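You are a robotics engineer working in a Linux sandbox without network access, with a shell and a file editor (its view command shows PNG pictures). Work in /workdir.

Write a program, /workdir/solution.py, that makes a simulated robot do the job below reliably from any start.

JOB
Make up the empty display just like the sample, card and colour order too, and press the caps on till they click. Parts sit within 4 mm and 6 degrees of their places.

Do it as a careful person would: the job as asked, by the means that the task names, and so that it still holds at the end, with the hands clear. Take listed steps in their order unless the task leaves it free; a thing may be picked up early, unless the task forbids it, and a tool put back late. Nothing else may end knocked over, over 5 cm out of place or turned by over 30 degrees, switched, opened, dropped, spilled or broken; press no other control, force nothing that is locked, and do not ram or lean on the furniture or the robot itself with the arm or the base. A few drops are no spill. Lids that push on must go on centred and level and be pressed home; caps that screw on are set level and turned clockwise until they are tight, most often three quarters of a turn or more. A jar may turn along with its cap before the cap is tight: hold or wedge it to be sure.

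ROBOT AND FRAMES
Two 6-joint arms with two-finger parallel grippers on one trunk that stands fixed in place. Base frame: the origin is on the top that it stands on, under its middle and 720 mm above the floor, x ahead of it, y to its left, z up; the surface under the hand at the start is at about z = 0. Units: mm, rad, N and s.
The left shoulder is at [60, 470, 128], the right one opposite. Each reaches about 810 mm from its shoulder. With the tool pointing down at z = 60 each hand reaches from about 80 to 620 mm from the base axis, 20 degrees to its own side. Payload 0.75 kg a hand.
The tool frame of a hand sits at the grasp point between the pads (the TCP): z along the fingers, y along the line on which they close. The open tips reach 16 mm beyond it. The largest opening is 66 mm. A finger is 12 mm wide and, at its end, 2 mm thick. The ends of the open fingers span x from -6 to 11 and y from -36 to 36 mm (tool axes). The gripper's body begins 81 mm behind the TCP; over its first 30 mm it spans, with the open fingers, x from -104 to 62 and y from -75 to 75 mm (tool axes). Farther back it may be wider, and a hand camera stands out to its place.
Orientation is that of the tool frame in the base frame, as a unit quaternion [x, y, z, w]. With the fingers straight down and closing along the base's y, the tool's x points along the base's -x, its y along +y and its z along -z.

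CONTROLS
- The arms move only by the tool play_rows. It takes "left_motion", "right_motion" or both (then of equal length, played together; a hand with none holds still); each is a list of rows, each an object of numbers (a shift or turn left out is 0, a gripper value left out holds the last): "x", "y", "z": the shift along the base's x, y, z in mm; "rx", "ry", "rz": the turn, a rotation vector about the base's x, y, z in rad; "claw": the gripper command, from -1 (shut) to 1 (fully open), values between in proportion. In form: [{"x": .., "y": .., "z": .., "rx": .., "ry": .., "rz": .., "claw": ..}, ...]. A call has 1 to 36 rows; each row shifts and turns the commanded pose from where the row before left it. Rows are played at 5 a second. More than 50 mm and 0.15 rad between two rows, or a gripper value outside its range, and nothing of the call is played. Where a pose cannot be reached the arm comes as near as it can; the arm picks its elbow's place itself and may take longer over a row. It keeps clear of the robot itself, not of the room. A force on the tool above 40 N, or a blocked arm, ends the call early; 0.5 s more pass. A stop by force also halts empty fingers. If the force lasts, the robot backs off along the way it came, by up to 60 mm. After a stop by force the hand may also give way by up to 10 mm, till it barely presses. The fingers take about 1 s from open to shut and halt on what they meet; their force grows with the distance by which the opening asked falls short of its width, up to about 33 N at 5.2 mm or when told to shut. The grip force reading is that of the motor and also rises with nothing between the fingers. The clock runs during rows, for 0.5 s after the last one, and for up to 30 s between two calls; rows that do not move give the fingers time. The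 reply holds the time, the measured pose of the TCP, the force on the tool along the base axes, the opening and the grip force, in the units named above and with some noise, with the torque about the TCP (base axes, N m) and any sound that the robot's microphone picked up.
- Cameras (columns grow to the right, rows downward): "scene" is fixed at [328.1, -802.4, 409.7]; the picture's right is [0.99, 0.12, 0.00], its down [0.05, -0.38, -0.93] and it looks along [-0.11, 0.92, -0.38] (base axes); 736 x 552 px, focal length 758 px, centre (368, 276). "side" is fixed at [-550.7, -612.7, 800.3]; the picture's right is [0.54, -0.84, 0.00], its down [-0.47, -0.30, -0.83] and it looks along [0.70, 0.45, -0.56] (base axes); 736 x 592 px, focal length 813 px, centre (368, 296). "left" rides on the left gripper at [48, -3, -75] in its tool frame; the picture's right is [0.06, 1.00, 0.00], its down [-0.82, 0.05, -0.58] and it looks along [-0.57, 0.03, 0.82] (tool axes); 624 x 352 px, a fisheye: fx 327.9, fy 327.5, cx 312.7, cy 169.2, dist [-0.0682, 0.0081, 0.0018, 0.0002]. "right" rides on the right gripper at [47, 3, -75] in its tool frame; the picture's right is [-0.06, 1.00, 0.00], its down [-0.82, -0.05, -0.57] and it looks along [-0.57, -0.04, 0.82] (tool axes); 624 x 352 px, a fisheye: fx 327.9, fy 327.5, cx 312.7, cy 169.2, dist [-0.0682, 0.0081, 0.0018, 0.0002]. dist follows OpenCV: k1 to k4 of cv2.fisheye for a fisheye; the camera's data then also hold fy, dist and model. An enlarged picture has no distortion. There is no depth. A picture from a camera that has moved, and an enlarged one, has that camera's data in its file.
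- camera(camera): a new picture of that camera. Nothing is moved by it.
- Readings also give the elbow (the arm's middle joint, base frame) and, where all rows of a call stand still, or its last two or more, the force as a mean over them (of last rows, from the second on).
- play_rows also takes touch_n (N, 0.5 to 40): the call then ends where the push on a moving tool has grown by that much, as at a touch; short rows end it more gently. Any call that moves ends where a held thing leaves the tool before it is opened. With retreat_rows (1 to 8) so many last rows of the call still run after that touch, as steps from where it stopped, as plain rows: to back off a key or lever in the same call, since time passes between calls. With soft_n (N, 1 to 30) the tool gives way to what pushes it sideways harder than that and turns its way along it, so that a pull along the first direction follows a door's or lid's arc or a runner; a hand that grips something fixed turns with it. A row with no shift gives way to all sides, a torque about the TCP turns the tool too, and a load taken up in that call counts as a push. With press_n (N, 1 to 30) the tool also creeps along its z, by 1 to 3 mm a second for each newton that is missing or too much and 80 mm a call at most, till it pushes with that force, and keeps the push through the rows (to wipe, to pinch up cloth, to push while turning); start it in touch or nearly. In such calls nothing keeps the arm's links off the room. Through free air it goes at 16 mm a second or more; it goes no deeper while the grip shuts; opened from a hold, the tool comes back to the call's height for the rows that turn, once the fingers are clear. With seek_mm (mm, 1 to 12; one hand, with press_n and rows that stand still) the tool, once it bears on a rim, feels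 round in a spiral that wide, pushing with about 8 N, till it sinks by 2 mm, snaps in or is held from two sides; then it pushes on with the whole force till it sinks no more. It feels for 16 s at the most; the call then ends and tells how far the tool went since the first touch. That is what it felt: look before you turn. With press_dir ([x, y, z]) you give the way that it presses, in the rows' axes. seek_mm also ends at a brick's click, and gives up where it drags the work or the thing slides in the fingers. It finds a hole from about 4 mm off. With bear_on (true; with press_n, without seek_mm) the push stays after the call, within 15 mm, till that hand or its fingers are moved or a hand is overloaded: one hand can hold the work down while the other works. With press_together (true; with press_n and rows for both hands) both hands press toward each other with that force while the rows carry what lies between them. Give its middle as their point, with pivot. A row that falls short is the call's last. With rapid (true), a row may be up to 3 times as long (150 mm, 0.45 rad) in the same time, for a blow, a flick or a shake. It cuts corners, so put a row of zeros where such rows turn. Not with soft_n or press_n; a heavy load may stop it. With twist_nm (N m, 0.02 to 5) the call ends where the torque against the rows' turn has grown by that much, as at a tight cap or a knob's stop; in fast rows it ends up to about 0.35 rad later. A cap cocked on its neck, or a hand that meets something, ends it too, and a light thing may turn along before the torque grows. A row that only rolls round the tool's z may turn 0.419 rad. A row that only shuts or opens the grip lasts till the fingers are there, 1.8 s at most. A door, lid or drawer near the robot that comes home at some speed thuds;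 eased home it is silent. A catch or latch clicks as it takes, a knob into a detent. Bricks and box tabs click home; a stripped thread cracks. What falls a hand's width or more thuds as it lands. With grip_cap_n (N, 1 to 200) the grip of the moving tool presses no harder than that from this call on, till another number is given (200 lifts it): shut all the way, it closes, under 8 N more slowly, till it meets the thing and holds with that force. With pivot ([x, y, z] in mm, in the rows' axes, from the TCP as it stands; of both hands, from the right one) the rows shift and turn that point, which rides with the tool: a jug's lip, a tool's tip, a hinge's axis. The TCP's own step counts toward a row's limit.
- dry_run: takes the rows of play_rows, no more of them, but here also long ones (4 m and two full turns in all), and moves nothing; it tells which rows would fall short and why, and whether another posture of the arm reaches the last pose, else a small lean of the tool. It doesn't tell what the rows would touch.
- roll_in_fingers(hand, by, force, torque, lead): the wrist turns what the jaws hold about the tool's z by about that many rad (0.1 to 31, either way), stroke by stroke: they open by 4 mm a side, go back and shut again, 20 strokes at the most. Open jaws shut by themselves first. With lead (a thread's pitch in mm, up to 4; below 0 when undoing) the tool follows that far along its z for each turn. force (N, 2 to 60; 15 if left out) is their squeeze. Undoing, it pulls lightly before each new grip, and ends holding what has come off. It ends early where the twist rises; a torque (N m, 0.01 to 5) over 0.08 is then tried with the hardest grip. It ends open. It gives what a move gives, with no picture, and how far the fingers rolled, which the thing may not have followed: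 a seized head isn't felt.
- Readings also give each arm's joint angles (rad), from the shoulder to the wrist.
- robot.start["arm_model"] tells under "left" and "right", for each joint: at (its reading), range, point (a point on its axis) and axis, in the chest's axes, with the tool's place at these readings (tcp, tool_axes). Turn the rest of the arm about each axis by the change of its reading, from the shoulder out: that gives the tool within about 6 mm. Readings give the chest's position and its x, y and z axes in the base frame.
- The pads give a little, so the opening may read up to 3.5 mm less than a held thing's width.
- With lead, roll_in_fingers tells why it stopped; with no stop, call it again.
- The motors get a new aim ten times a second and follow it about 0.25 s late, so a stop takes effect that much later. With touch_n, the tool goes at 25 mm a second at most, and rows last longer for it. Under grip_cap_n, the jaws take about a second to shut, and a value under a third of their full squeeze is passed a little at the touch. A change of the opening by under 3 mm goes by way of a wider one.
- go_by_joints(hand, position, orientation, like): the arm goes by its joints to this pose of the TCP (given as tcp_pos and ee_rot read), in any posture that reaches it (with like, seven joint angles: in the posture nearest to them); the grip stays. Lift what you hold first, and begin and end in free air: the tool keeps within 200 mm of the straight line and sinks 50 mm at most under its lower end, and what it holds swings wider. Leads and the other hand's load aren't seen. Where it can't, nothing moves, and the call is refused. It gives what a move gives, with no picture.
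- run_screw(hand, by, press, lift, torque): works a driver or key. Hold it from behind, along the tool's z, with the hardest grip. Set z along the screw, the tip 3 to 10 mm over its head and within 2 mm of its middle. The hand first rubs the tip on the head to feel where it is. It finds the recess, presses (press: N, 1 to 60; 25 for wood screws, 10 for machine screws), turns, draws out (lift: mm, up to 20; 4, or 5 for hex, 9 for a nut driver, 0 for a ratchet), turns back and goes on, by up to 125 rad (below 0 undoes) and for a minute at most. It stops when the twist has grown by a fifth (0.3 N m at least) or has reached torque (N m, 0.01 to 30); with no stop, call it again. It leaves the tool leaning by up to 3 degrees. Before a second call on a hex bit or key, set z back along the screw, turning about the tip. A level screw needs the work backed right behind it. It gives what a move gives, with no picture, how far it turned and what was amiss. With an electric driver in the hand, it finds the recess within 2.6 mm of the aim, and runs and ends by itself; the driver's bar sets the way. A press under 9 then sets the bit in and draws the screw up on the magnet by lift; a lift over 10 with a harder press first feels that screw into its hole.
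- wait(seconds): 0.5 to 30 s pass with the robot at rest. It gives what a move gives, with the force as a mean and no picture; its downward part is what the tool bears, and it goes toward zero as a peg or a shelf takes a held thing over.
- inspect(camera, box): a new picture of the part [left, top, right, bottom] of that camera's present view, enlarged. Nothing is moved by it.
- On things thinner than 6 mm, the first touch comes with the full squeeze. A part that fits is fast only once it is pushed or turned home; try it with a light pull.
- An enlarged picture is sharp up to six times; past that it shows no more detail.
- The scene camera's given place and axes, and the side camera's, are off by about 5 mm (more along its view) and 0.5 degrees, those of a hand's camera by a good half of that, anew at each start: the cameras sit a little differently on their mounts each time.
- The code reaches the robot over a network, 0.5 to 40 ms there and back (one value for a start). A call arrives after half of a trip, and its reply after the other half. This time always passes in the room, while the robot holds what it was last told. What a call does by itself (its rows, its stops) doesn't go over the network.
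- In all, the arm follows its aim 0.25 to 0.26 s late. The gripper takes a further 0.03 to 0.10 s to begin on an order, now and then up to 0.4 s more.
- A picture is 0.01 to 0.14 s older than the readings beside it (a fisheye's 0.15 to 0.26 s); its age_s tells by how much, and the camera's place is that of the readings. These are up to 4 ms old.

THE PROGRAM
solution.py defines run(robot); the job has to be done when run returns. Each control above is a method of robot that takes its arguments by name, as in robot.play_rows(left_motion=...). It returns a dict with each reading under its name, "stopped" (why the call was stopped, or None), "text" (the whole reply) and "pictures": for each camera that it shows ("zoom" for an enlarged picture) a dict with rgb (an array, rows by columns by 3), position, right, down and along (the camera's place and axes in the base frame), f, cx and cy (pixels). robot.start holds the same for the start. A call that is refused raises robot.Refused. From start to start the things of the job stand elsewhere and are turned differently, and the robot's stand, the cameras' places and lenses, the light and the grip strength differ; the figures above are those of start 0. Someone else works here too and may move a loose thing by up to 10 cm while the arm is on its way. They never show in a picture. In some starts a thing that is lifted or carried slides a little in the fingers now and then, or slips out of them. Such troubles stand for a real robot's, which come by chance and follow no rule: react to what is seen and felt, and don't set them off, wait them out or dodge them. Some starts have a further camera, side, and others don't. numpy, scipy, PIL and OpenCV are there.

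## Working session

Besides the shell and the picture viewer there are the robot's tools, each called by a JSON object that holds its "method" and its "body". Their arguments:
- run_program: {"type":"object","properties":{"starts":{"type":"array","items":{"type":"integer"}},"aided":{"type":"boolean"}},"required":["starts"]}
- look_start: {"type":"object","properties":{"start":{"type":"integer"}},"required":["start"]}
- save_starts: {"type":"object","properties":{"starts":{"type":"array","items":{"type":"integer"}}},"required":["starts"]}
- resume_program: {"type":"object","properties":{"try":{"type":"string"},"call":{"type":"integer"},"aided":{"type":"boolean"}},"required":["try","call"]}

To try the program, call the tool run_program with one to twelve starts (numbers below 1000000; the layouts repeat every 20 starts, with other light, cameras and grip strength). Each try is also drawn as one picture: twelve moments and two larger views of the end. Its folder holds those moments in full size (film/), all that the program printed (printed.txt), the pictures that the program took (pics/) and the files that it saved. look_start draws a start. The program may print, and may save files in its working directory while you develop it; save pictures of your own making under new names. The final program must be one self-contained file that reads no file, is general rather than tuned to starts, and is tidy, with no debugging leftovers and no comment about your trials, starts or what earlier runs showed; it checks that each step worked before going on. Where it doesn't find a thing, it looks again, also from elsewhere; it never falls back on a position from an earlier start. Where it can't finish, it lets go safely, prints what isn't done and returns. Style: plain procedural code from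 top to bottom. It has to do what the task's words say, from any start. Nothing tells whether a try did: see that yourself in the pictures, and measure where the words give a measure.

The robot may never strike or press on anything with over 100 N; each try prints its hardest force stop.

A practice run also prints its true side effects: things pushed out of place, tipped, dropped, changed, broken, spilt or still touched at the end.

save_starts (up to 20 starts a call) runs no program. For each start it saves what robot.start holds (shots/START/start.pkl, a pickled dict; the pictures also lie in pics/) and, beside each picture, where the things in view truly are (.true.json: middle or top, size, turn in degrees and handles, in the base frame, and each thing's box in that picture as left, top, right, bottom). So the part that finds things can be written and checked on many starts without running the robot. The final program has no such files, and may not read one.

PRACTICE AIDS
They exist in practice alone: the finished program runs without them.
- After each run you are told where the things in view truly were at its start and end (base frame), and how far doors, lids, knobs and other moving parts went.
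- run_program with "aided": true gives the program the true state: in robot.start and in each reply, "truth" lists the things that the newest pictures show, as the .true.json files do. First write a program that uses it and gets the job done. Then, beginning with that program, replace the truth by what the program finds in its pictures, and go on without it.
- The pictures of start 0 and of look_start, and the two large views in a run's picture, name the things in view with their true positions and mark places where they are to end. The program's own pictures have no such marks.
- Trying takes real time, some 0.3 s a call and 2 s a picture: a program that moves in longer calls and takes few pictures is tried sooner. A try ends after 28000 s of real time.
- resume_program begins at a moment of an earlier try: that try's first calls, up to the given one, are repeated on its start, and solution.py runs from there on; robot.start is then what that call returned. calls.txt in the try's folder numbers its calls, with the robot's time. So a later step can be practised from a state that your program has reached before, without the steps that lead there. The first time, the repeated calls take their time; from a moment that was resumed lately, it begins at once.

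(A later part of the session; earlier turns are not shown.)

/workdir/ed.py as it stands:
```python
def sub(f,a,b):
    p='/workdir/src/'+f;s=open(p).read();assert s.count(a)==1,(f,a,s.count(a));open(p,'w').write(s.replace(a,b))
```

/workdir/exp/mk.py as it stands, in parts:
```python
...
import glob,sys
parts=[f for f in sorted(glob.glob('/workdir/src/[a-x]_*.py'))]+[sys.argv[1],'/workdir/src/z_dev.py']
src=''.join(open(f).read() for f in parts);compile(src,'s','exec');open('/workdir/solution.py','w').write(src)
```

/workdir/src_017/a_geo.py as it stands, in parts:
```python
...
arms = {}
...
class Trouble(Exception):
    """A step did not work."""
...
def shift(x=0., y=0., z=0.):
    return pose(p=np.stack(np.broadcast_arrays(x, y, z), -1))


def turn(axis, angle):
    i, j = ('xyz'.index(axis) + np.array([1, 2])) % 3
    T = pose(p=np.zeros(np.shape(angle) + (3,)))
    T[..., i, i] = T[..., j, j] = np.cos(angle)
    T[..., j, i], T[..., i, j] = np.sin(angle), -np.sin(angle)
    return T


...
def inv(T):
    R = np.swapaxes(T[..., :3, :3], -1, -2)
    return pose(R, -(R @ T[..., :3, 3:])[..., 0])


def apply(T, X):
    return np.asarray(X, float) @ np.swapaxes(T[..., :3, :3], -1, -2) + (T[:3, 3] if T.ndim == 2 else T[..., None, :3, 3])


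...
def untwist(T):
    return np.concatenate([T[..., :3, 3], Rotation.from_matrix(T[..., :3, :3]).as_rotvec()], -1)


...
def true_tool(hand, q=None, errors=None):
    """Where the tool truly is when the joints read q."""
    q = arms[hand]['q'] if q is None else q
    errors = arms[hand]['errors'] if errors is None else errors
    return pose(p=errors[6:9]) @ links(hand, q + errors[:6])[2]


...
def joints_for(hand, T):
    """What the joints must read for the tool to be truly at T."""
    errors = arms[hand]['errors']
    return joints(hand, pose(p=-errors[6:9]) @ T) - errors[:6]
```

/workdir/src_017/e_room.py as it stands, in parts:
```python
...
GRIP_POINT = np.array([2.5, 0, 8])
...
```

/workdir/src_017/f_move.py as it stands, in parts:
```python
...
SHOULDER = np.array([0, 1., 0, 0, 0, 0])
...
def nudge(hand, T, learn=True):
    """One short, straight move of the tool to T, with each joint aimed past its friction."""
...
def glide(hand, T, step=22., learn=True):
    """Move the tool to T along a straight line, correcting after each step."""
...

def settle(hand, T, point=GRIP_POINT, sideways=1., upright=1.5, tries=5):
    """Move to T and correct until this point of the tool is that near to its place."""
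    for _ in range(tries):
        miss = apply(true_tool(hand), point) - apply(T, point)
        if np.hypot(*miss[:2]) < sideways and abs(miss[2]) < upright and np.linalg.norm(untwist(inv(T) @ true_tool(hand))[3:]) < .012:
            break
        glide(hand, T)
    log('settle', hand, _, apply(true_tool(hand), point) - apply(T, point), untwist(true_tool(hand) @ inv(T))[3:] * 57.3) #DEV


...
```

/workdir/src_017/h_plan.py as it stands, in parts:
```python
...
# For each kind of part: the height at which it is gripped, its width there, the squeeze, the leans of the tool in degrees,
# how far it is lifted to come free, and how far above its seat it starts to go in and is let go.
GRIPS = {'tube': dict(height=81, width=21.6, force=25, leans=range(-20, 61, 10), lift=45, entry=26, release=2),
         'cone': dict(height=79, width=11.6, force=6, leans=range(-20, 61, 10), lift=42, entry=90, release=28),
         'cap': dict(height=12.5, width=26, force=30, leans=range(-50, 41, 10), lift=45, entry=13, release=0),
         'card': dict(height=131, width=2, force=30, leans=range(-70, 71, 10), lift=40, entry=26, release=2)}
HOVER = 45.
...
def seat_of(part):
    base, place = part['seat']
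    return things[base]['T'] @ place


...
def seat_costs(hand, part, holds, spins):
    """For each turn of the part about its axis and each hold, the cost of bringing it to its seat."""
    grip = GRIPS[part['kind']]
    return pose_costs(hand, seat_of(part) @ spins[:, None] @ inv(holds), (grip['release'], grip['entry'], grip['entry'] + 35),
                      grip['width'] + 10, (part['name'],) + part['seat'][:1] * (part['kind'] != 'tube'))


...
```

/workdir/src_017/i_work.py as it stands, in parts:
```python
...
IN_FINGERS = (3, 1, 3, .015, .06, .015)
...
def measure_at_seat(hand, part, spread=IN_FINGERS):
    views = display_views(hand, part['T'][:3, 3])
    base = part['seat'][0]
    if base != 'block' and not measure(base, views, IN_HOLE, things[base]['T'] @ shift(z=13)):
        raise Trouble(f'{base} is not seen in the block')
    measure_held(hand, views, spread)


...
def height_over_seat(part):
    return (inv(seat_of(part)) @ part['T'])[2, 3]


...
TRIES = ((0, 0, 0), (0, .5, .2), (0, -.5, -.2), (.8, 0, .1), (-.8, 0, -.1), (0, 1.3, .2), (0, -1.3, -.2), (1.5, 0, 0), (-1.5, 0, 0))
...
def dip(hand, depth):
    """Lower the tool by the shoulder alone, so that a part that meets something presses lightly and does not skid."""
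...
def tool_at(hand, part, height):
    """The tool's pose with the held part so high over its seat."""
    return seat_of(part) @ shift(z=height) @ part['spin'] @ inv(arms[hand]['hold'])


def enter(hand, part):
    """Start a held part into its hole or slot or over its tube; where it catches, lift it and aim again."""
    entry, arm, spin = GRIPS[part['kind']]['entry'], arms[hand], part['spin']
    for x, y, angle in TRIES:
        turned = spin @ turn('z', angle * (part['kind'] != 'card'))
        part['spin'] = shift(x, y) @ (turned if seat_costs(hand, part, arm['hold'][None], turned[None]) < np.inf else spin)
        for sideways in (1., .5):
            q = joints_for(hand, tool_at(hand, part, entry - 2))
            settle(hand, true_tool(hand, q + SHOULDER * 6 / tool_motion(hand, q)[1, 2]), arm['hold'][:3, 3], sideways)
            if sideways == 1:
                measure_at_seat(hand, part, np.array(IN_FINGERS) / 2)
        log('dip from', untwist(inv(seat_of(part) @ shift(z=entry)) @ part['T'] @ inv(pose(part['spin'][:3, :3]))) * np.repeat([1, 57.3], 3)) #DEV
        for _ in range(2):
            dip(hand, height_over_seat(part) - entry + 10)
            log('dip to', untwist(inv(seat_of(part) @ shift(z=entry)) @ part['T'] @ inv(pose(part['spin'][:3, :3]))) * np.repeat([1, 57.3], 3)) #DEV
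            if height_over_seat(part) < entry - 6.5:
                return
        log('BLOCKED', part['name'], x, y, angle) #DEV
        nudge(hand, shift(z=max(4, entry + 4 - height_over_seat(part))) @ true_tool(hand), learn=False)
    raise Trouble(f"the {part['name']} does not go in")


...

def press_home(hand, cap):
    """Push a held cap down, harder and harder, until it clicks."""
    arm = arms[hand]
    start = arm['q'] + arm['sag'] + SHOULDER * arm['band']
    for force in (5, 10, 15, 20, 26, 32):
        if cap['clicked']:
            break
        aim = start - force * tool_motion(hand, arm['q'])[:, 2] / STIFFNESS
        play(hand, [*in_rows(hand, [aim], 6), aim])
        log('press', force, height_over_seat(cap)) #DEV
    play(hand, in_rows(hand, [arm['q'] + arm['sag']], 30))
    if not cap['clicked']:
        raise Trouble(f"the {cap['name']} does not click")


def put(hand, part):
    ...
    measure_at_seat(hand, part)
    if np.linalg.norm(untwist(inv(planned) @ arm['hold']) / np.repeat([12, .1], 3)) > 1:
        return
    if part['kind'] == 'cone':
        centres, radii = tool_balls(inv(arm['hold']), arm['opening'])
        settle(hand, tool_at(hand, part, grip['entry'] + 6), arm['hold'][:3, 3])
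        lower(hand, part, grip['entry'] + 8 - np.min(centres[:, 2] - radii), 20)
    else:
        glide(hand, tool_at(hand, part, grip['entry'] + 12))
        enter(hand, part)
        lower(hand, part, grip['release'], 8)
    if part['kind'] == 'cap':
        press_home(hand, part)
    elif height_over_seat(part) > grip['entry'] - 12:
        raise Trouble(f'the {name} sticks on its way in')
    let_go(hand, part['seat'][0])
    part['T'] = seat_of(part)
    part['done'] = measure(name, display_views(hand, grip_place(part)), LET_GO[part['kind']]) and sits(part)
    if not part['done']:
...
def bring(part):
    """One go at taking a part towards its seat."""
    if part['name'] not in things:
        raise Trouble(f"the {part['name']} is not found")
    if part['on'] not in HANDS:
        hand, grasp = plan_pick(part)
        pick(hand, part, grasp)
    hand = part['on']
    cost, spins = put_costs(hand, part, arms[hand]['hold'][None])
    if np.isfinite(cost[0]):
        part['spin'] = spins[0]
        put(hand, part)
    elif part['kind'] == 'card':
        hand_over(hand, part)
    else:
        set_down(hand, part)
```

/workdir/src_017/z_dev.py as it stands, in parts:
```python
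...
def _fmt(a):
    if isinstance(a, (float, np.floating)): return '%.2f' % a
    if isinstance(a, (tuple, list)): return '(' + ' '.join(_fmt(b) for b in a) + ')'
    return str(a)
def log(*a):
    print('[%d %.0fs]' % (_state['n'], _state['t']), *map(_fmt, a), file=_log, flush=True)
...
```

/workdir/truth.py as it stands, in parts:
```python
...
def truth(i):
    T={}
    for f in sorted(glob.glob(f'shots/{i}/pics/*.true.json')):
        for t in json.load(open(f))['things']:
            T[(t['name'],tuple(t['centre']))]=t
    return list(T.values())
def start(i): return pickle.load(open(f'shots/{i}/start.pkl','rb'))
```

```bash
cd /workdir && sed -n '/PLAN tube 1/,/PLAN tube 2/p' runs/017_start3/log.txt | cut -c1-130 | head -110
```

```text
[40 73s] PLAN tube 1 0.22 0.22 right 30.00 [-1.49 -5.98 86.68]
[42 102s]   fit tube rack 0.90 281 [ 0.46  0.34 -1.29  0.04 -0.01  0.01]
[42 102s]   fit tube 1 0.88 101 [-0.01  0.01 -0.14  0.12  0.13  0.  ]
[44 105s] settle right 2 [ 0.66  0.35 -0.25] [-0.14  0.24 -0.39]
[45 105s]   fit tube 1 0.90 110 [-0.01  0.02 -0.    0.22  0.01  0.  ]
[47 108s] settle right 2 [ 0.7  -0.37  0.12] [ 0.06 -0.13 -0.16]
[48 110s] gripped tube 1 20.60
[53 124s] watch left 2.49 [105.  25. 180.] 380.00
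[56 128s]   block right 0.80 204 [ 0.24 -0.22 -0.85 -0.    0.09  0.16]
[56 128s]   block left 0.99 753 [-1.29  1.21  0.43  0.24 -0.18 -0.23]
[56 128s]   held tube 1 0.69 285 [-0.32  0.15 -0.1  -0.54  0.23 -0.  ]
[61 137s] settle right 1 [0.56 0.61 0.51] [-0.03 -0.01  0.13]
[63 137s]   block right 0.98 248 [ 0.53  0.15  0.13  0.    0.15 -0.09]
[63 137s]   block left 0.99 788 [-1.21  1.19 -0.1   0.26 -0.4  -0.12]
[63 137s]   held tube 1 0.77 255 [-0.01  0.22  0.39  0.17 -0.05  0.  ]
[66 140s] settle right 3 [ 0.26  0.03 -0.09] [ 0.2   0.15 -0.17]
[66 140s] dip from [ 1.98 -0.6   3.78 -0.03 -1.34 -0.17]
[67 143s] dip to [-3.04 -0.49 -4.39  0.25  0.95 -0.07]
[68 144s] dip to [-5.96 -1.11 -5.41  0.18  2.2   0.13]
[68 144s] BLOCKED tube 1 0 0 0
[71 148s] settle right 1 [-0.63 -0.73  1.13] [ 0.2   0.09 -0.07]
[73 148s]   block right 0.94 218 [-0.38  0.27  0.17 -0.04 -0.14  0.01]
[73 148s]   block left 0.99 788 [-1.39  0.85 -0.22  0.25 -0.26 -0.23]
[73 148s]   held tube 1 0.58 248 [-0.71 -1.52 -0.06 -1.67  0.54 -0.01]
[77 153s] settle right 4 [ 0.2  -0.17  0.33] [ 0.06 -0.01  0.1 ]
[77 153s] dip from [ 1.82  0.02  4.2  -0.14 -1.27  0.1 ]
[78 156s] dip to [-0.62 -0.97 -2.68 -0.41  0.48  0.26]
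[79 157s] dip to [-5.15 -2.48 -6.71 -0.86  2.42  0.21]
[79 157s] going in [ 0.36  5.94 19.29  2.49 -0.61  0.21]
[81 160s] going in [-3.23 -2.62 19.36  0.06  1.   -0.12]
[83 163s] going in [-2.76 -0.93 18.49  0.7   0.87  0.13]
[85 166s] going in [-3.03  0.46 17.73  1.03  0.48 -0.  ]
[87 169s] going in [-3.99 -0.05 17.79  0.59  1.14  0.37]
[89 172s] going in [-4.1   1.46 17.28  1.09  0.95  0.15]
[91 174s] going in [-4.46  3.55 16.9   1.26  0.83  0.19]
[93 177s] going in [-4.86  3.74 17.    1.43  0.71  0.03]
[95 180s] TROUBLE the tube 1 sticks on its way in
[135 270s]   fit block 0.74 850 [-1.53 -0.34  0.14  0.07 -0.07 -0.09]
[135 270s]   fit cone rack 0.64 184 [ 0.03  1.88 -0.65 -0.01 -0.   -0.17]
[135 270s]   fit holder 0.81 323 [ 0.44 -0.78 -0.82 -0.02 -0.01  0.06]
[135 270s]   fit tube rack 0.78 721 [ 0.25 -1.83  0.62 -0.06  0.03  0.2 ]
[135 270s]   fit brown cap 0.70 130 [-0.25 -0.73  0.36  0.   -0.   -0.  ]
[135 270s]   fit pink cap 0.59 75 [ 0.04 -0.38  0.07  0.    0.   -0.  ]
[135 270s]   fit white cap 0.74 139 [ 0.59  0.58 -0.03 -0.    0.   -0.  ]
[135 270s]   fit green cap 0.73 133 [-0.01  0.52 -0.3   0.    0.    0.  ]
[136 276s] watch left 2.25 [ 60.  25. 180.] 380.00
[139 281s]   block right 0.87 212 [ 1.37  0.   -0.27 -0.04  0.05  0.1 ]
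[139 281s]   block left 0.99 751 [-1.56  1.06 -0.63  0.09 -0.18 -0.05]
[139 281s]   held tube 1 0.78 406 [-1.6  -7.23  7.93 -5.32  1.29 -0.04]
[142 286s]   block right 0.46 89 [-0.03 -0.46  0.14  0.01 -0.07 -0.01]
[142 286s]   block left 1.00 737 [-1.16  0.99 -0.66  0.1  -0.2  -0.07]
[142 286s]   held tube 1 0.86 116 [ 0.57  0.49 -0.16  0.02 -0.09 -0.01]
[147 294s] settle right 1 [-0.38  0.37  0.08] [ 0.02  0.11 -0.02]
[149 294s]   block right 0.67 153 [ 1.75 -1.5   1.17 -0.06  0.14  0.08]
[149 294s]   block left 0.97 777 [-1.6   1.7  -1.53  0.07 -0.19 -0.08]
[149 294s]   held tube 1 0.69 387 [-0.21 -0.6   0.65  0.05 -0.06  0.  ]
[154 300s] settle right 4 [0.51 0.54 1.93] [ 0.16 -0.22 -0.01]
[154 300s] dip from [ 2.33 -1.43  5.79 -0.83 -1.25 -0.01]
[155 303s] dip to [-1.23  1.24 -8.71  0.85  1.21  0.12]
[155 303s] going in [-0.14  1.74 17.29  1.42  0.38  0.12]
[156 304s] going in [ 0.37 -0.96 10.39  0.21  0.15 -0.02]
[157 306s] going in [ 0.25 -0.89  5.75  0.11  0.12 -0.09]
[158 307s] going in [ 0.1  -0.87  2.99 -0.14  0.12 -0.18]
[164 313s]   block right 0.83 154 [-0.05 -0.05  0.33 -0.02 -0.01  0.03]
[164 313s]   block left 0.95 765 [-1.78  1.37 -1.61  0.09 -0.13 -0.11]
[164 313s]   fit tube 1 0.76 304 [-0.21  0.18 -0.1   0.43  0.55 -0.  ]
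[164 313s] SITS tube 1 [ 0.25 -0.17 -0.11] 0.70
[164 313s] PLAN tube 2 0.07 0.07 right 20.00 [-1.91 -4.72 87.66]
```

```bash
cd /workdir && sed -n '/PLAN white cone/,/PLAN green cone/p' runs/017_start3/log.txt | cut -c1-130; grep -h "SITS.*cone" runs/017_start*/log.txt | cut -c1-80
```

```text
[344 574s] PLAN white cone 0.01 0.01 right 10.00 [ 3.7   1.06 86.44]
[346 577s]   fit cone rack 1.00 120 [-0.66  0.27  0.07  0.01 -0.1   0.23]
[346 577s]   fit white cone 0.91 103 [-0.1  -0.07 -0.13 -0.13  0.29 -0.  ]
[348 580s] settle right 1 [ 1.84 -0.2  -2.35] [ 0.18 -0.2  -0.29]
[349 580s]   fit white cone 0.86 118 [-0.05  0.02 -0.18 -0.17 -0.06 -0.  ]
[352 584s] settle right 3 [0.22 0.69 0.34] [ 0.01 -0.16 -0.07]
[353 587s] gripped white cone 10.30
[359 596s]   block right 0.89 220 [-0.51 -0.05  0.04 -0.03 -0.05 -0.08]
[359 596s]   block left 0.91 698 [-0.38  1.14 -1.8   0.26 -0.16 -0.09]
[359 596s]   fit tube 3 0.76 237 [ 0.13 -0.04  0.43  0.02  0.03  0.  ]
[359 596s]   held white cone 0.80 182 [ 1.86  1.13  2.19 -0.11 -1.07  0.  ]
[362 600s] settle right 2 [ 0.81 -0.23 -0.38] [-0.    0.07 -0.09]
[362 600s] going in [ 0.08 -0.84 95.62  0.07  0.03 -0.09]
[363 602s] going in [ 0.4   0.94 76.72  0.09 -0.14  0.39]
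[364 604s] going in [-0.01 -0.17 57.81  0.08  0.07  0.12]
[365 605s] going in [ 0.32  0.65 37.3   0.03  0.08 -0.03]
[366 606s] going in [ 0.07  0.8  31.22  0.05  0.02  0.02]
[372 612s]   block right 0.83 287 [ 0.58 -0.36  0.27 -0.01  0.04  0.01]
[372 612s]   block left 0.91 694 [-1.01  1.63 -1.89  0.26 -0.2  -0.1 ]
[372 612s]   fit white cone 0.38 169 [-1.64  0.9   0.21 -1.15 -2.76  0.  ]
[372 612s] SITS white cone [-3.66  1.74  0.15] 2.99
[372 612s] TROUBLE the white cone does not sit in its place
[410 687s]   fit block 0.73 853 [-0.23  0.54 -1.03  0.03 -0.04 -0.02]
[410 687s]   fit cone rack 0.92 351 [-0.46 -1.72  0.07  0.03 -0.01 -0.18]
[410 687s]   fit holder 0.86 319 [-0.39 -0.07 -0.25  0.02  0.01  0.  ]
[410 687s]   fit tube rack 0.88 706 [ 0.6  -0.97  0.7  -0.    0.    0.4 ]
[410 687s]   fit brown cap 0.85 142 [ 0.44  0.96 -0.69 -0.   -0.   -0.  ]
[410 687s]   fit pink cap 0.84 129 [-0.4  -0.49 -0.34 -0.   -0.    0.  ]
[410 687s]   fit white cap 0.86 136 [-0.26 -0.38 -0.33 -0.   -0.   -0.  ]
[410 687s]   fit green cap 0.72 139 [-0.1  -0.75 -0.28  0.   -0.    0.  ]
[410 687s] watch right 4.21 [270.  50. 225.] 300.00
[413 695s]   fit block 0.85 683 [ 0.37  0.81 -0.64  0.21  0.22  0.18]
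[413 695s]   fit white cone 0.61 82 [-0.18 -0.28 -0.84 -0.14 -0.02  0.  ]
[413 695s] SITS white cone [-0.2  -0.18 -0.84] 0.14
[413 695s] PLAN green cone 0.01 0.01 right 10.00 [ 3.7   1.06 86.44]
[204 356s] SITS brown cone [1.18 0.03 0.94] 0.42
[233 398s] SITS pink cone [-0.12  0.75  0.45] 0.61
[260 438s] SITS white cone [0.85 0.8  0.38] 0.29
[287 482s] SITS green cone [1.79 0.97 0.32] 1.62
[224 378s] SITS brown cone [ 1.3  -0.21  1.63] 1.10
[258 438s] SITS pink cone [ 0.49 -0.32  0.08] 0.08
[283 493s] SITS white cone [0.23 0.74 0.62] 0.70
[314 556s] SITS green cone [-1.01 -1.01 -0.36] 0.71
[235 388s] SITS brown cone [-0.32  0.27  0.15] 0.23
[263 433s] SITS pink cone [-0.03 -0.39  1.08] 0.24
[289 476s] SITS white cone [-0.4  -1.    0.83] 0.24
[316 520s] SITS green cone [-0.03 -0.65  0.51] 0.93
[318 539s] SITS brown cone [-0.88 -0.04  0.32] 0.47
[344 574s] SITS pink cone [-0.08 -0.5   0.29] 1.00
[372 612s] SITS white cone [-3.66  1.74  0.15] 2.99
[413 695s] SITS white cone [-0.2  -0.18 -0.84] 0.14
[442 742s] SITS green cone [-0.2  -1.21  0.27] 0.47
[223 385s] SITS brown cone [-0.47  0.7   0.57] 0.66
[248 428s] SITS pink cone [-1.28  0.68  0.87] 0.73
[274 467s] SITS white cone [-0.65  0.51  0.33] 0.79
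[305 517s] SITS green cone [ 0.89 -0.76  0.86] 1.05
[216 355s] SITS brown cone [-0.18  0.85  0.58] 0.68
[249 397s] SITS pink cone [1.03 0.98 0.73] 0.62
[281 442s] SITS white cone [-0.44  1.35  0.58] 1.09
[312 487s] SITS green cone [ 0.04  0.08 -0.28] 0.28
[232 394s] SITS brown cone [-0.52  1.26 -0.15] 0.93
[262 441s] SITS pink cone [-0.93  1.03  0.52] 1.04
[291 488s] SITS white cone [-1.35  1.69  0.35] 0.22
[316 530s] SITS green cone [-0.89  1.26  0.51] 1.06
[240 422s] SITS brown cone [-1.    0.39 -0.07] 0.59
[267 467s] SITS pink cone [-1.4  -0.01 -0.07] 0.47
[296 513s] SITS white cone [-0.24 -0.12  0.65] 0.31
[322 556s] SITS green cone [-0.08  0.45  0.58] 0.36
```

```bash
cd /workdir && cat > t17.py <<'E'
import glob,re,sys,numpy as np
def vec(l): return np.array(re.search(r'\[([^\[\]]*)\]\s*$',l).group(1).split(),float)
for kind in sys.argv[2:]:
  print(kind)
  for f in sorted(glob.glob(f'runs/{sys.argv[1]}_start*/log.txt')):
    cur=None;rows=[]
    for l in open(f):
        if ' PLAN ' in l: cur=l.split('PLAN')[1]
        if cur and kind in cur:
            if 'dip from' in l: rows.append([vec(l)])
            elif 'dip to' in l: rows[-1].append(vec(l))
            elif 'BLOCKED' in l: rows[-1].append(None)
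    out=[]
    for r in rows:
        b=r[-1] is None; r=[x for x in r if x is not None]
        out.append(('B' if b else '')+'/'.join('%.1f'%-x[2] for x in r[1:]))
    print(' ',f[5:16],' '.join(out))
E
python3 t17.py 017 tube cap; grep -h "press" runs/017_start*/log.txt | awk '{print $4}' | sort | uniq -c; grep -h "SITS.*cap" runs/017_start*/log.txt | cut -c1-70 | awk '{printf "%s | ", $0; if (NR%2==0) print ""}'
```

```text
tube
  017_start0/ 2.0/14.7 1.7/16.1 1.9/18.3 9.3
  017_start1/ 8.5 6.6 8.5 9.2
  017_start2/ B3.8/3.8 B0.3/0.4 9.2 1.9/10.7 2.0/14.4 1.6/15.6
  017_start3/ B4.4/5.4 2.7/6.7 8.7 8.9 9.4 B4.1/4.2 2.2/17.6
  017_start4/ 9.6 9.1 7.8 B2.0/4.2 3.6/9.1
  017_start5/ 4.8/13.1 8.3 9.3 B4.7/5.0 2.4/17.1
  017_start7/ 10.7 10.7 6.8 9.4
  017_start8/ B3.9/4.5 8.5 B4.4/5.0 9.0 2.4/14.4 2.2/15.0
cap
  017_start0/ 10.4 9.7 8.6 9.4
  017_start1/ 9.9 B3.7/6.5 11.2 8.7 9.6
  017_start2/ 11.4 12.4 11.5 9.5
  017_start3/ 10.7 9.4 9.7 11.0
  017_start4/ 10.5 8.0 9.9 6.6
  017_start5/ 8.7 1.3/12.6 6.4/11.1 9.0
  017_start7/ 10.3 10.9 11.2 11.6
  017_start8/ 10.3 9.7 11.1 9.3
      3 10
     18 5
[327 536s] SITS brown cap [-0.5  -0.    0.09] 0.33 | [360 583s] SITS pink cap [ 0.57 -0.46  0.36] 0.37 | 
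[397 633s] SITS white cap [0.97 0.08 0.49] 0.37 | [433 687s] SITS green cap [0.16 0.18 0.05] 0.37 | 
[350 609s] SITS brown cap [ 0.08  0.63 -0.03] 0.47 | [398 676s] SITS pink cap [ 1.63  1.62 -0.68] 0.69 | 
[451 766s] SITS white cap [ 0.85  0.98 -0.05] 0.50 | [486 820s] SITS green cap [ 0.04  0.03 -0.05] 0.18 | 
[349 570s] SITS brown cap [-0.04  0.15  0.86] 0.18 | [380 623s] SITS pink cap [-0.18 -0.8   0.55] 0.72 | 
[413 674s] SITS white cap [ 0.5  -0.16  0.04] 0.12 | [454 731s] SITS green cap [ 1.18 -0.82 -0.26] 0.60 | 
[476 794s] SITS brown cap [-1.34  0.6   0.14] 0.68 | [511 849s] SITS pink cap [-0.04  0.29  0.13] 0.27 | 
[550 908s] SITS white cap [-0.16  0.51  0.13] 0.11 | [581 955s] SITS green cap [-0.24  0.17 -0.01] 0.39 | 
[333 559s] SITS brown cap [ 0.3  -0.28  0.03] 0.57 | [365 607s] SITS pink cap [ 0.8  -0.15  0.02] 0.55 | 
[400 662s] SITS white cap [0.48 0.63 0.28] 0.48 | [428 703s] SITS green cap [ 0.13 -0.53  0.12] 0.42 | 
[344 532s] SITS brown cap [0.29 0.37 0.5 ] 0.34 | [378 587s] SITS pink cap [-0.01 -0.35 -0.14] 0.26 | 
[415 642s] SITS white cap [0.69 0.7  0.33] 0.39 | [449 692s] SITS green cap [0.38 1.28 0.73] 0.46 | 
[355 591s] SITS brown cap [ 1.25 -0.22  0.05] 0.37 | [387 639s] SITS pink cap [0.29 0.64 0.24] 0.37 | 
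[420 686s] SITS white cap [0.05 0.16 0.31] 0.32 | [455 739s] SITS green cap [-0.23 -0.48  0.22] 0.29 | 
[355 606s] SITS brown cap [-0.1  -0.39  0.68] 0.26 | [388 648s] SITS pink cap [-0.88 -0.93  0.56] 0.48 | 
[418 690s] SITS white cap [ 0.42 -0.14  0.13] 0.35 | [448 735s] SITS green cap [-0.1   0.05  0.28] 0.38 | 
```

```bash
cd /workdir && grep -h " held " runs/017_start*/log.txt | python3 -c "
import sys,re,numpy as np
for l in sys.stdin:
    v=np.array(re.search(r'\[([^\[\]]*)\]\s*$',l).group(1).split(),float); sh=float(l.split('[')[1].split()[-2])
    if abs(v[:3]).max()>3 or abs(v[3:5]).max()>2 or sh<.55: print(l.strip())
"; grep -h "TEXT" runs/017_start*/log.txt | cut -d' ' -f4- | cut -c1-60 | sed 's/[0-9.]\+/N/g' | sort | uniq -c | sort -rn | head -20
```

```text
[274 465s]   held green cone 0.89 176 [ 1.85  1.44  1.96  1.45 -2.25  0.02]
[375 610s]   held white cap 0.63 122 [ 0.4  -0.32  2.96  3.18 -5.18  0.02]
[415 667s]   held green cap 0.55 115 [ 0.06  0.68  0.28 -1.7   4.63  0.01]
[447 720s]   held card 0.99 223 [ 1.    0.72 -3.31  0.85  0.01  0.36]
[139 247s]   held tube 3 0.54 396 [-0.99  0.94 -0.3   0.64  0.6  -0.01]
[169 292s]   held tube 4 0.49 380 [-0.18  0.72  1.76  1.46  0.29 -0.02]
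[336 593s]   held brown cap 0.54 102 [-0.07  0.03  0.16  0.2   0.03 -0.  ]
[384 658s]   held pink cap 0.70 135 [-0.6   1.94  1.98 17.38  5.66 -0.  ]
[434 747s]   held white cap 0.47 143 [ 0.43 -0.5   0.98  0.95  1.35  0.  ]
[439 752s]   held white cap 0.54 141 [0.3  0.14 1.35 3.24 4.35 0.01]
[522 880s]   held card 0.90 193 [-4.42  0.99 -0.08  0.28  1.27  0.11]
[331 549s]   held brown cap 0.43 134 [ 0.26 -0.08 -0.04  0.91 -0.68  0.  ]
[335 553s]   held brown cap 0.49 134 [ 0.1   0.1  -0.37  0.36 -0.24 -0.  ]
[395 654s]   held white cap 0.54 118 [-0.36  0.19 -0.39  0.39 -2.58 -0.01]
[426 697s]   held green cap 0.44 144 [ 0.83 -0.16 -2.08 -0.37 -3.12  0.01]
[432 703s]   held green cap 0.53 146 [ 0.38 -0.04  1.03 -1.04 -5.69 -0.01]
[139 281s]   held tube 1 0.78 406 [-1.6  -7.23  7.93 -5.32  1.29 -0.04]
[275 474s]   held tube 4 0.82 462 [ 0.02  3.16  0.08  2.32 -0.02  0.02]
[428 724s]   held green cone 0.53 188 [ 1.14 -0.11  0.93  0.05 -0.73 -0.  ]
[534 888s]   held white cap 0.64 128 [-0.54  0.11 -0.41  0.47  2.28  0.01]
[54 126s]   held tube 1 0.51 357 [-0.61 -0.02  1.93 -0.19  0.1  -0.  ]
[125 235s]   held tube 3 0.48 180 [-0.03  0.74  1.63  0.07 -0.29 -0.  ]
[55 128s]   held tube 1 0.54 399 [-0.07 -1.7   0.86 -0.56  0.11 -0.01]
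[89 178s]   held tube 2 0.52 408 [-0.07 -0.98  2.1  -0.07 -0.01 -0.01]
[124 226s]   held tube 3 0.40 386 [ 0.3  -0.28  0.14  0.13  0.55  0.01]
[130 232s]   held tube 3 0.54 381 [-0.04 -1.09  1.32 -0.56  0.16 -0.01]
[155 267s]   held tube 4 0.41 376 [-0.02 -0.5   0.4  -0.23  0.69  0.01]
[164 276s]   held tube 4 0.50 372 [-0.03 -0.06  0.2  -0.02  0.06  0.  ]
[172 286s]   held tube 4 0.51 374 [-0.47  0.17  0.39  0.26  0.29  0.  ]
[325 510s]   held brown cap 0.54 134 [-0.26  0.1  -3.31  1.96  0.19 -0.  ]
[330 515s]   held brown cap 0.48 144 [-0.08  0.3  -0.69  0.54  0.04 -0.  ]
[95 189s]   held tube 2 0.50 385 [ 0.14 -0.02  1.25  0.21 -0.08 -0.  ]
[103 198s]   held tube 2 0.53 398 [-0.01 -0.01 -0.04 -0.01 -0.04 -0.  ]
[177 310s]   held tube 4 0.53 375 [-1.26  0.18  0.18  0.25  0.73  0.  ]
[187 337s]   held tube 4 0.37 228 [-0.13  0.25  1.03  0.   -0.07 -0.  ]
     32 heard: snap
```

```bash
cd /workdir && ls runs/017_start0 && cat > t18.py <<'E'
import glob,re,sys,numpy as np,json
from truth import truth
for f in sorted(glob.glob(f'runs/{sys.argv[1]}_start*/log.txt')):
    s=int(re.search(r'start(\d+)',f).group(1))
    l=[l for l in open(f) if ' things ' in l]
    if not l: print(s,'no survey'); continue
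    th=eval(l[0].split(' things ')[1]); tr=truth(s%20)
    tr=tr.values() if isinstance(tr,dict) else tr
    out=[]
    for t in tr:
        n={'display block':'block','card holder':'holder','header card':'card','sample display':'sample'}.get(t['name'],t['name'])
        if 'tube'==n[-4:]: continue
        d=np.linalg.norm(np.array(th[n][:2])-t['middle'][:2]) if n in th else 999
        if d>4 and n!='sample': out.append('%s %.0f'%(n,d))
    print(s,out)
E
cat truth.py; python3 t18.py 017
```

```text
calls.txt
dbg
film
film.png
log.txt
pics
printed.txt
replies.pkl
solution.py
states.pkl
import json,glob,pickle,numpy as np
def truth(i):
    T={}
    for f in sorted(glob.glob(f'shots/{i}/pics/*.true.json')):
        for t in json.load(open(f))['things']:
            T[(t['name'],tuple(t['centre']))]=t
    return list(T.values())
def start(i): return pickle.load(open(f'shots/{i}/start.pkl','rb'))Traceback (most recent call last):
  File "/workdir/t18.py", line 13, in <module>
    d=np.linalg.norm(np.array(th[n][:2])-t['middle'][:2]) if n in th else 999
                                         ~^^^^^^^^^^
KeyError: 'middle'
```

```bash
cd /workdir && sed -i "s/t\['middle'\]/t['centre']/" t18.py && python3 t18.py 017; du -sh runs; df -h . | tail -1
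```

```text
0 ['brown cap 4']
1 ['card 5', 'brown cone 7', 'pink cone 6', 'white cone 8', 'green cone 7', 'brown cap 5', 'pink cap 5', 'white cap 8', 'green cap 6', 'cone rack 8']
2 ['card 7', 'holder 6', 'tube rack 5']
3 ['card 4']
4 ['block 6', 'card 5', 'brown cone 6', 'pink cone 7', 'white cone 7', 'green cone 7', 'brown cap 6', 'pink cap 7', 'white cap 5', 'green cap 6', 'cone rack 6', 'holder 5']
5 []
7 []
8 ['card 5', 'white cone 4', 'pink cap 4', 'green cap 6']
4.0G	runs
/dev/vda        252G  5.7G   76G   8% /
```

```bash
cd /workdir && cat > /tmp/p1.py <<'E'
import sys; sys.path.insert(0,'/workdir')
from ed import sub
sub('h_plan.py', """# how far it is lifted to come free, and how far above its seat it starts to go in and is let go.
GRIPS = {'tube': dict(height=81, width=21.6, force=25, leans=range(-20, 61, 10), lift=45, entry=26, release=2),
         'cone': dict(height=79, width=11.6, force=6, leans=range(-20, 61, 10), lift=42, entry=90, release=28),
         'cap': dict(height=12.5, width=26, force=30, leans=range(-50, 41, 10), lift=45, entry=13, release=0),
         'card': dict(height=131, width=2, force=30, leans=range(-70, 71, 10), lift=40, entry=26, release=2)}""",
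"""# how far it is lifted to come free, how far above its seat it starts to go in, how much deeper the fit gets tight,
# and how far above its seat it is let go.
GRIPS = {'tube': dict(height=81, width=21.6, force=25, leans=range(-20, 61, 10), lift=45, entry=26, lead=3, release=2),
         'cone': dict(height=79, width=11.6, force=6, leans=range(-20, 61, 10), lift=42, entry=90, lead=0, release=28),
         'cap': dict(height=12.5, width=26, force=30, leans=range(-50, 41, 10), lift=45, entry=13, lead=2, release=0),
         'card': dict(height=131, width=2, force=30, leans=range(-70, 71, 10), lift=40, entry=26, lead=0, release=2)}""")
sub('f_move.py', '''def settle(hand, T, point=GRIP_POINT, sideways=1., upright=1.5, tries=5):
    """Move to T and correct until this point of the tool is that near to its place."""
    for _ in range(tries):
        miss = apply(true_tool(hand), point) - apply(T, point)
        if np.hypot(*miss[:2]) < sideways and abs(miss[2]) < upright and np.linalg.norm(untwist(inv(T) @ true_tool(hand))[3:]) < .012:
            break''', '''def settle(hand, T, point=GRIP_POINT, sideways=1., upright=1.5, slant=np.zeros(2)):
    """Move to T and correct until this point of the tool is that near to an upright or slanting line through its place."""
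    for _ in range(5):
        miss, angle = apply(true_tool(hand), point) - apply(T, point), np.linalg.norm(untwist(inv(T) @ true_tool(hand))[3:])
        if np.hypot(*miss[:2] - slant * miss[2]) < sideways and abs(miss[2]) < upright and angle < .012:
            break''')
sub('i_work.py', """    return (inv(seat_of(part)) @ part['T'])[2, 3]
""", """    return apply(inv(seat_of(part)) @ part['T'], part['tip'])[2]
""")
s=open('/workdir/src/i_work.py').read()
a=s.index('def enter('); b=s.index('def press_home(')
s=s[:a]+'''def line_up(hand, part, sideways):
    """Bring a part's tip to just over its place, on the arc along which a dip will take it in."""
    grip, tip = GRIPS[part['kind']], apply(arms[hand]['hold'], part['tip'])
    q = joints_for(hand, tool_at(hand, part, grip['entry'] - grip['lead']))
    way = (apply(true_tool(hand, q + SHOULDER * .001), tip) - apply(true_tool(hand, q), tip)) / .001
    settle(hand, true_tool(hand, q + SHOULDER * (grip['lead'] + 4.5) / way[2]), tip, sideways, 2, way[:2] / way[2])


def enter(hand, part):
    """Start a held part into its hole or slot or over its tube; where it catches, lift it and aim again."""
    grip, arm, spin = GRIPS[part['kind']], arms[hand], part['spin']
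    glide(hand, tool_at(hand, part, grip['entry'] + 12))
    for x, y, angle in TRIES:
        turned = spin @ turn('z', angle * (part['kind'] != 'card'))
        part['spin'] = shift(x, y) @ (turned if seat_costs(hand, part, arm['hold'][None], turned[None]) < np.inf else spin)
        line_up(hand, part, 1)
        measure_at_seat(hand, part, np.array(IN_FINGERS) / 2)
        line_up(hand, part, .4)
        log('dip from', apply(inv(seat_of(part) @ shift(z=grip['entry'])) @ part['T'], part['tip'])) #DEV
        for _ in range(2):
            dip(hand, height_over_seat(part) - grip['entry'] + grip['lead'] + 8)
            log('dip to', apply(inv(seat_of(part) @ shift(z=grip['entry'])) @ part['T'], part['tip'])) #DEV
            if height_over_seat(part) < grip['entry'] - grip['lead'] - 4.8 or part['clicked']:
                return
        log('BLOCKED', part['name'], x, y, angle) #DEV
        nudge(hand, shift(z=max(4, grip['entry'] + 4 - height_over_seat(part))) @ true_tool(hand), learn=False)
    raise Trouble(f"the {part['name']} does not go in")


def corner_first(corner, inset, tilt):
    """The card's pose against its seat when it is tilted about a lower corner that is so far in from its place."""
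    side = np.sign(corner[0])
    return shift(x=corner[0] - side * inset) @ turn('y', side * tilt) @ shift(*-corner)


def enter_slot(hand, card):
    """Put one corner of the card into the slot, slide it to the slot's end and swing the other corner in."""
    corners, entry = np.array([[60., 0, 0], [-60, 0, 0]]), GRIPS['card']['entry']
    spins = np.array([corner_first(corner, 6, .1) for corner in corners])
    k = seat_costs(hand, card, arms[hand]['hold'][None], spins).argmin()
    card.update(tip=corners[k], spin=spins[k])
    enter(hand, card)
    for tilt in (.1, .1, .05, 0):
        card['spin'] = corner_first(corners[k], -1, tilt)
        nudge(hand, tool_at(hand, card, entry - 8), learn=False)
        log('swing', apply(inv(seat_of(card) @ shift(z=entry)) @ card['T'], corners)) #DEV
    measure_at_seat(hand, card)
    log('swung', apply(inv(seat_of(card) @ shift(z=entry)) @ card['T'], corners)) #DEV
    card.update(tip=corners[1 - k], spin=np.eye(4))
    if height_over_seat(card) > entry - 2:
        raise Trouble('the card does not go into its slot')


def lower(hand, part, goal, step):
    """Lower a part that has started into its place, until it is at most the goal over its seat or goes no farther."""
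    halts = 0
    for _ in range(8):
        height = height_over_seat(part)
        log('going in', untwist(inv(seat_of(part) @ part['spin']) @ part['T']) * np.repeat([1, 57.3], 3)) #DEV
        if height < goal + 2.5 or part['clicked'] or halts == 3:
            break
        nudge(hand, tool_at(hand, part, max(height - step, goal + 1)), learn=part['kind'] == 'cone')
        if height_over_seat(part) > height - 1.5:
            dip(hand, 4)
            halts += 1


'''+s[b:]
open('/workdir/src/i_work.py','w').write(s)
sub('i_work.py', """        glide(hand, tool_at(hand, part, grip['entry'] + 12))
        enter(hand, part)
        lower""", """        (enter_slot if part['kind'] == 'card' else enter)(hand, part)
        lower""")
sub('i_work.py', "        part['spin'] = spins[0]\n", "        part.update(spin=spins[0], tip=np.zeros(3))\n")
sub('z_dev.py', "    return str(a)\n", "    return str(a).replace('\\n', '')\n")
E
python3 /tmp/p1.py && python3 build.py && grep -n "tries" src/*.py
```

```text
1728 lines
```

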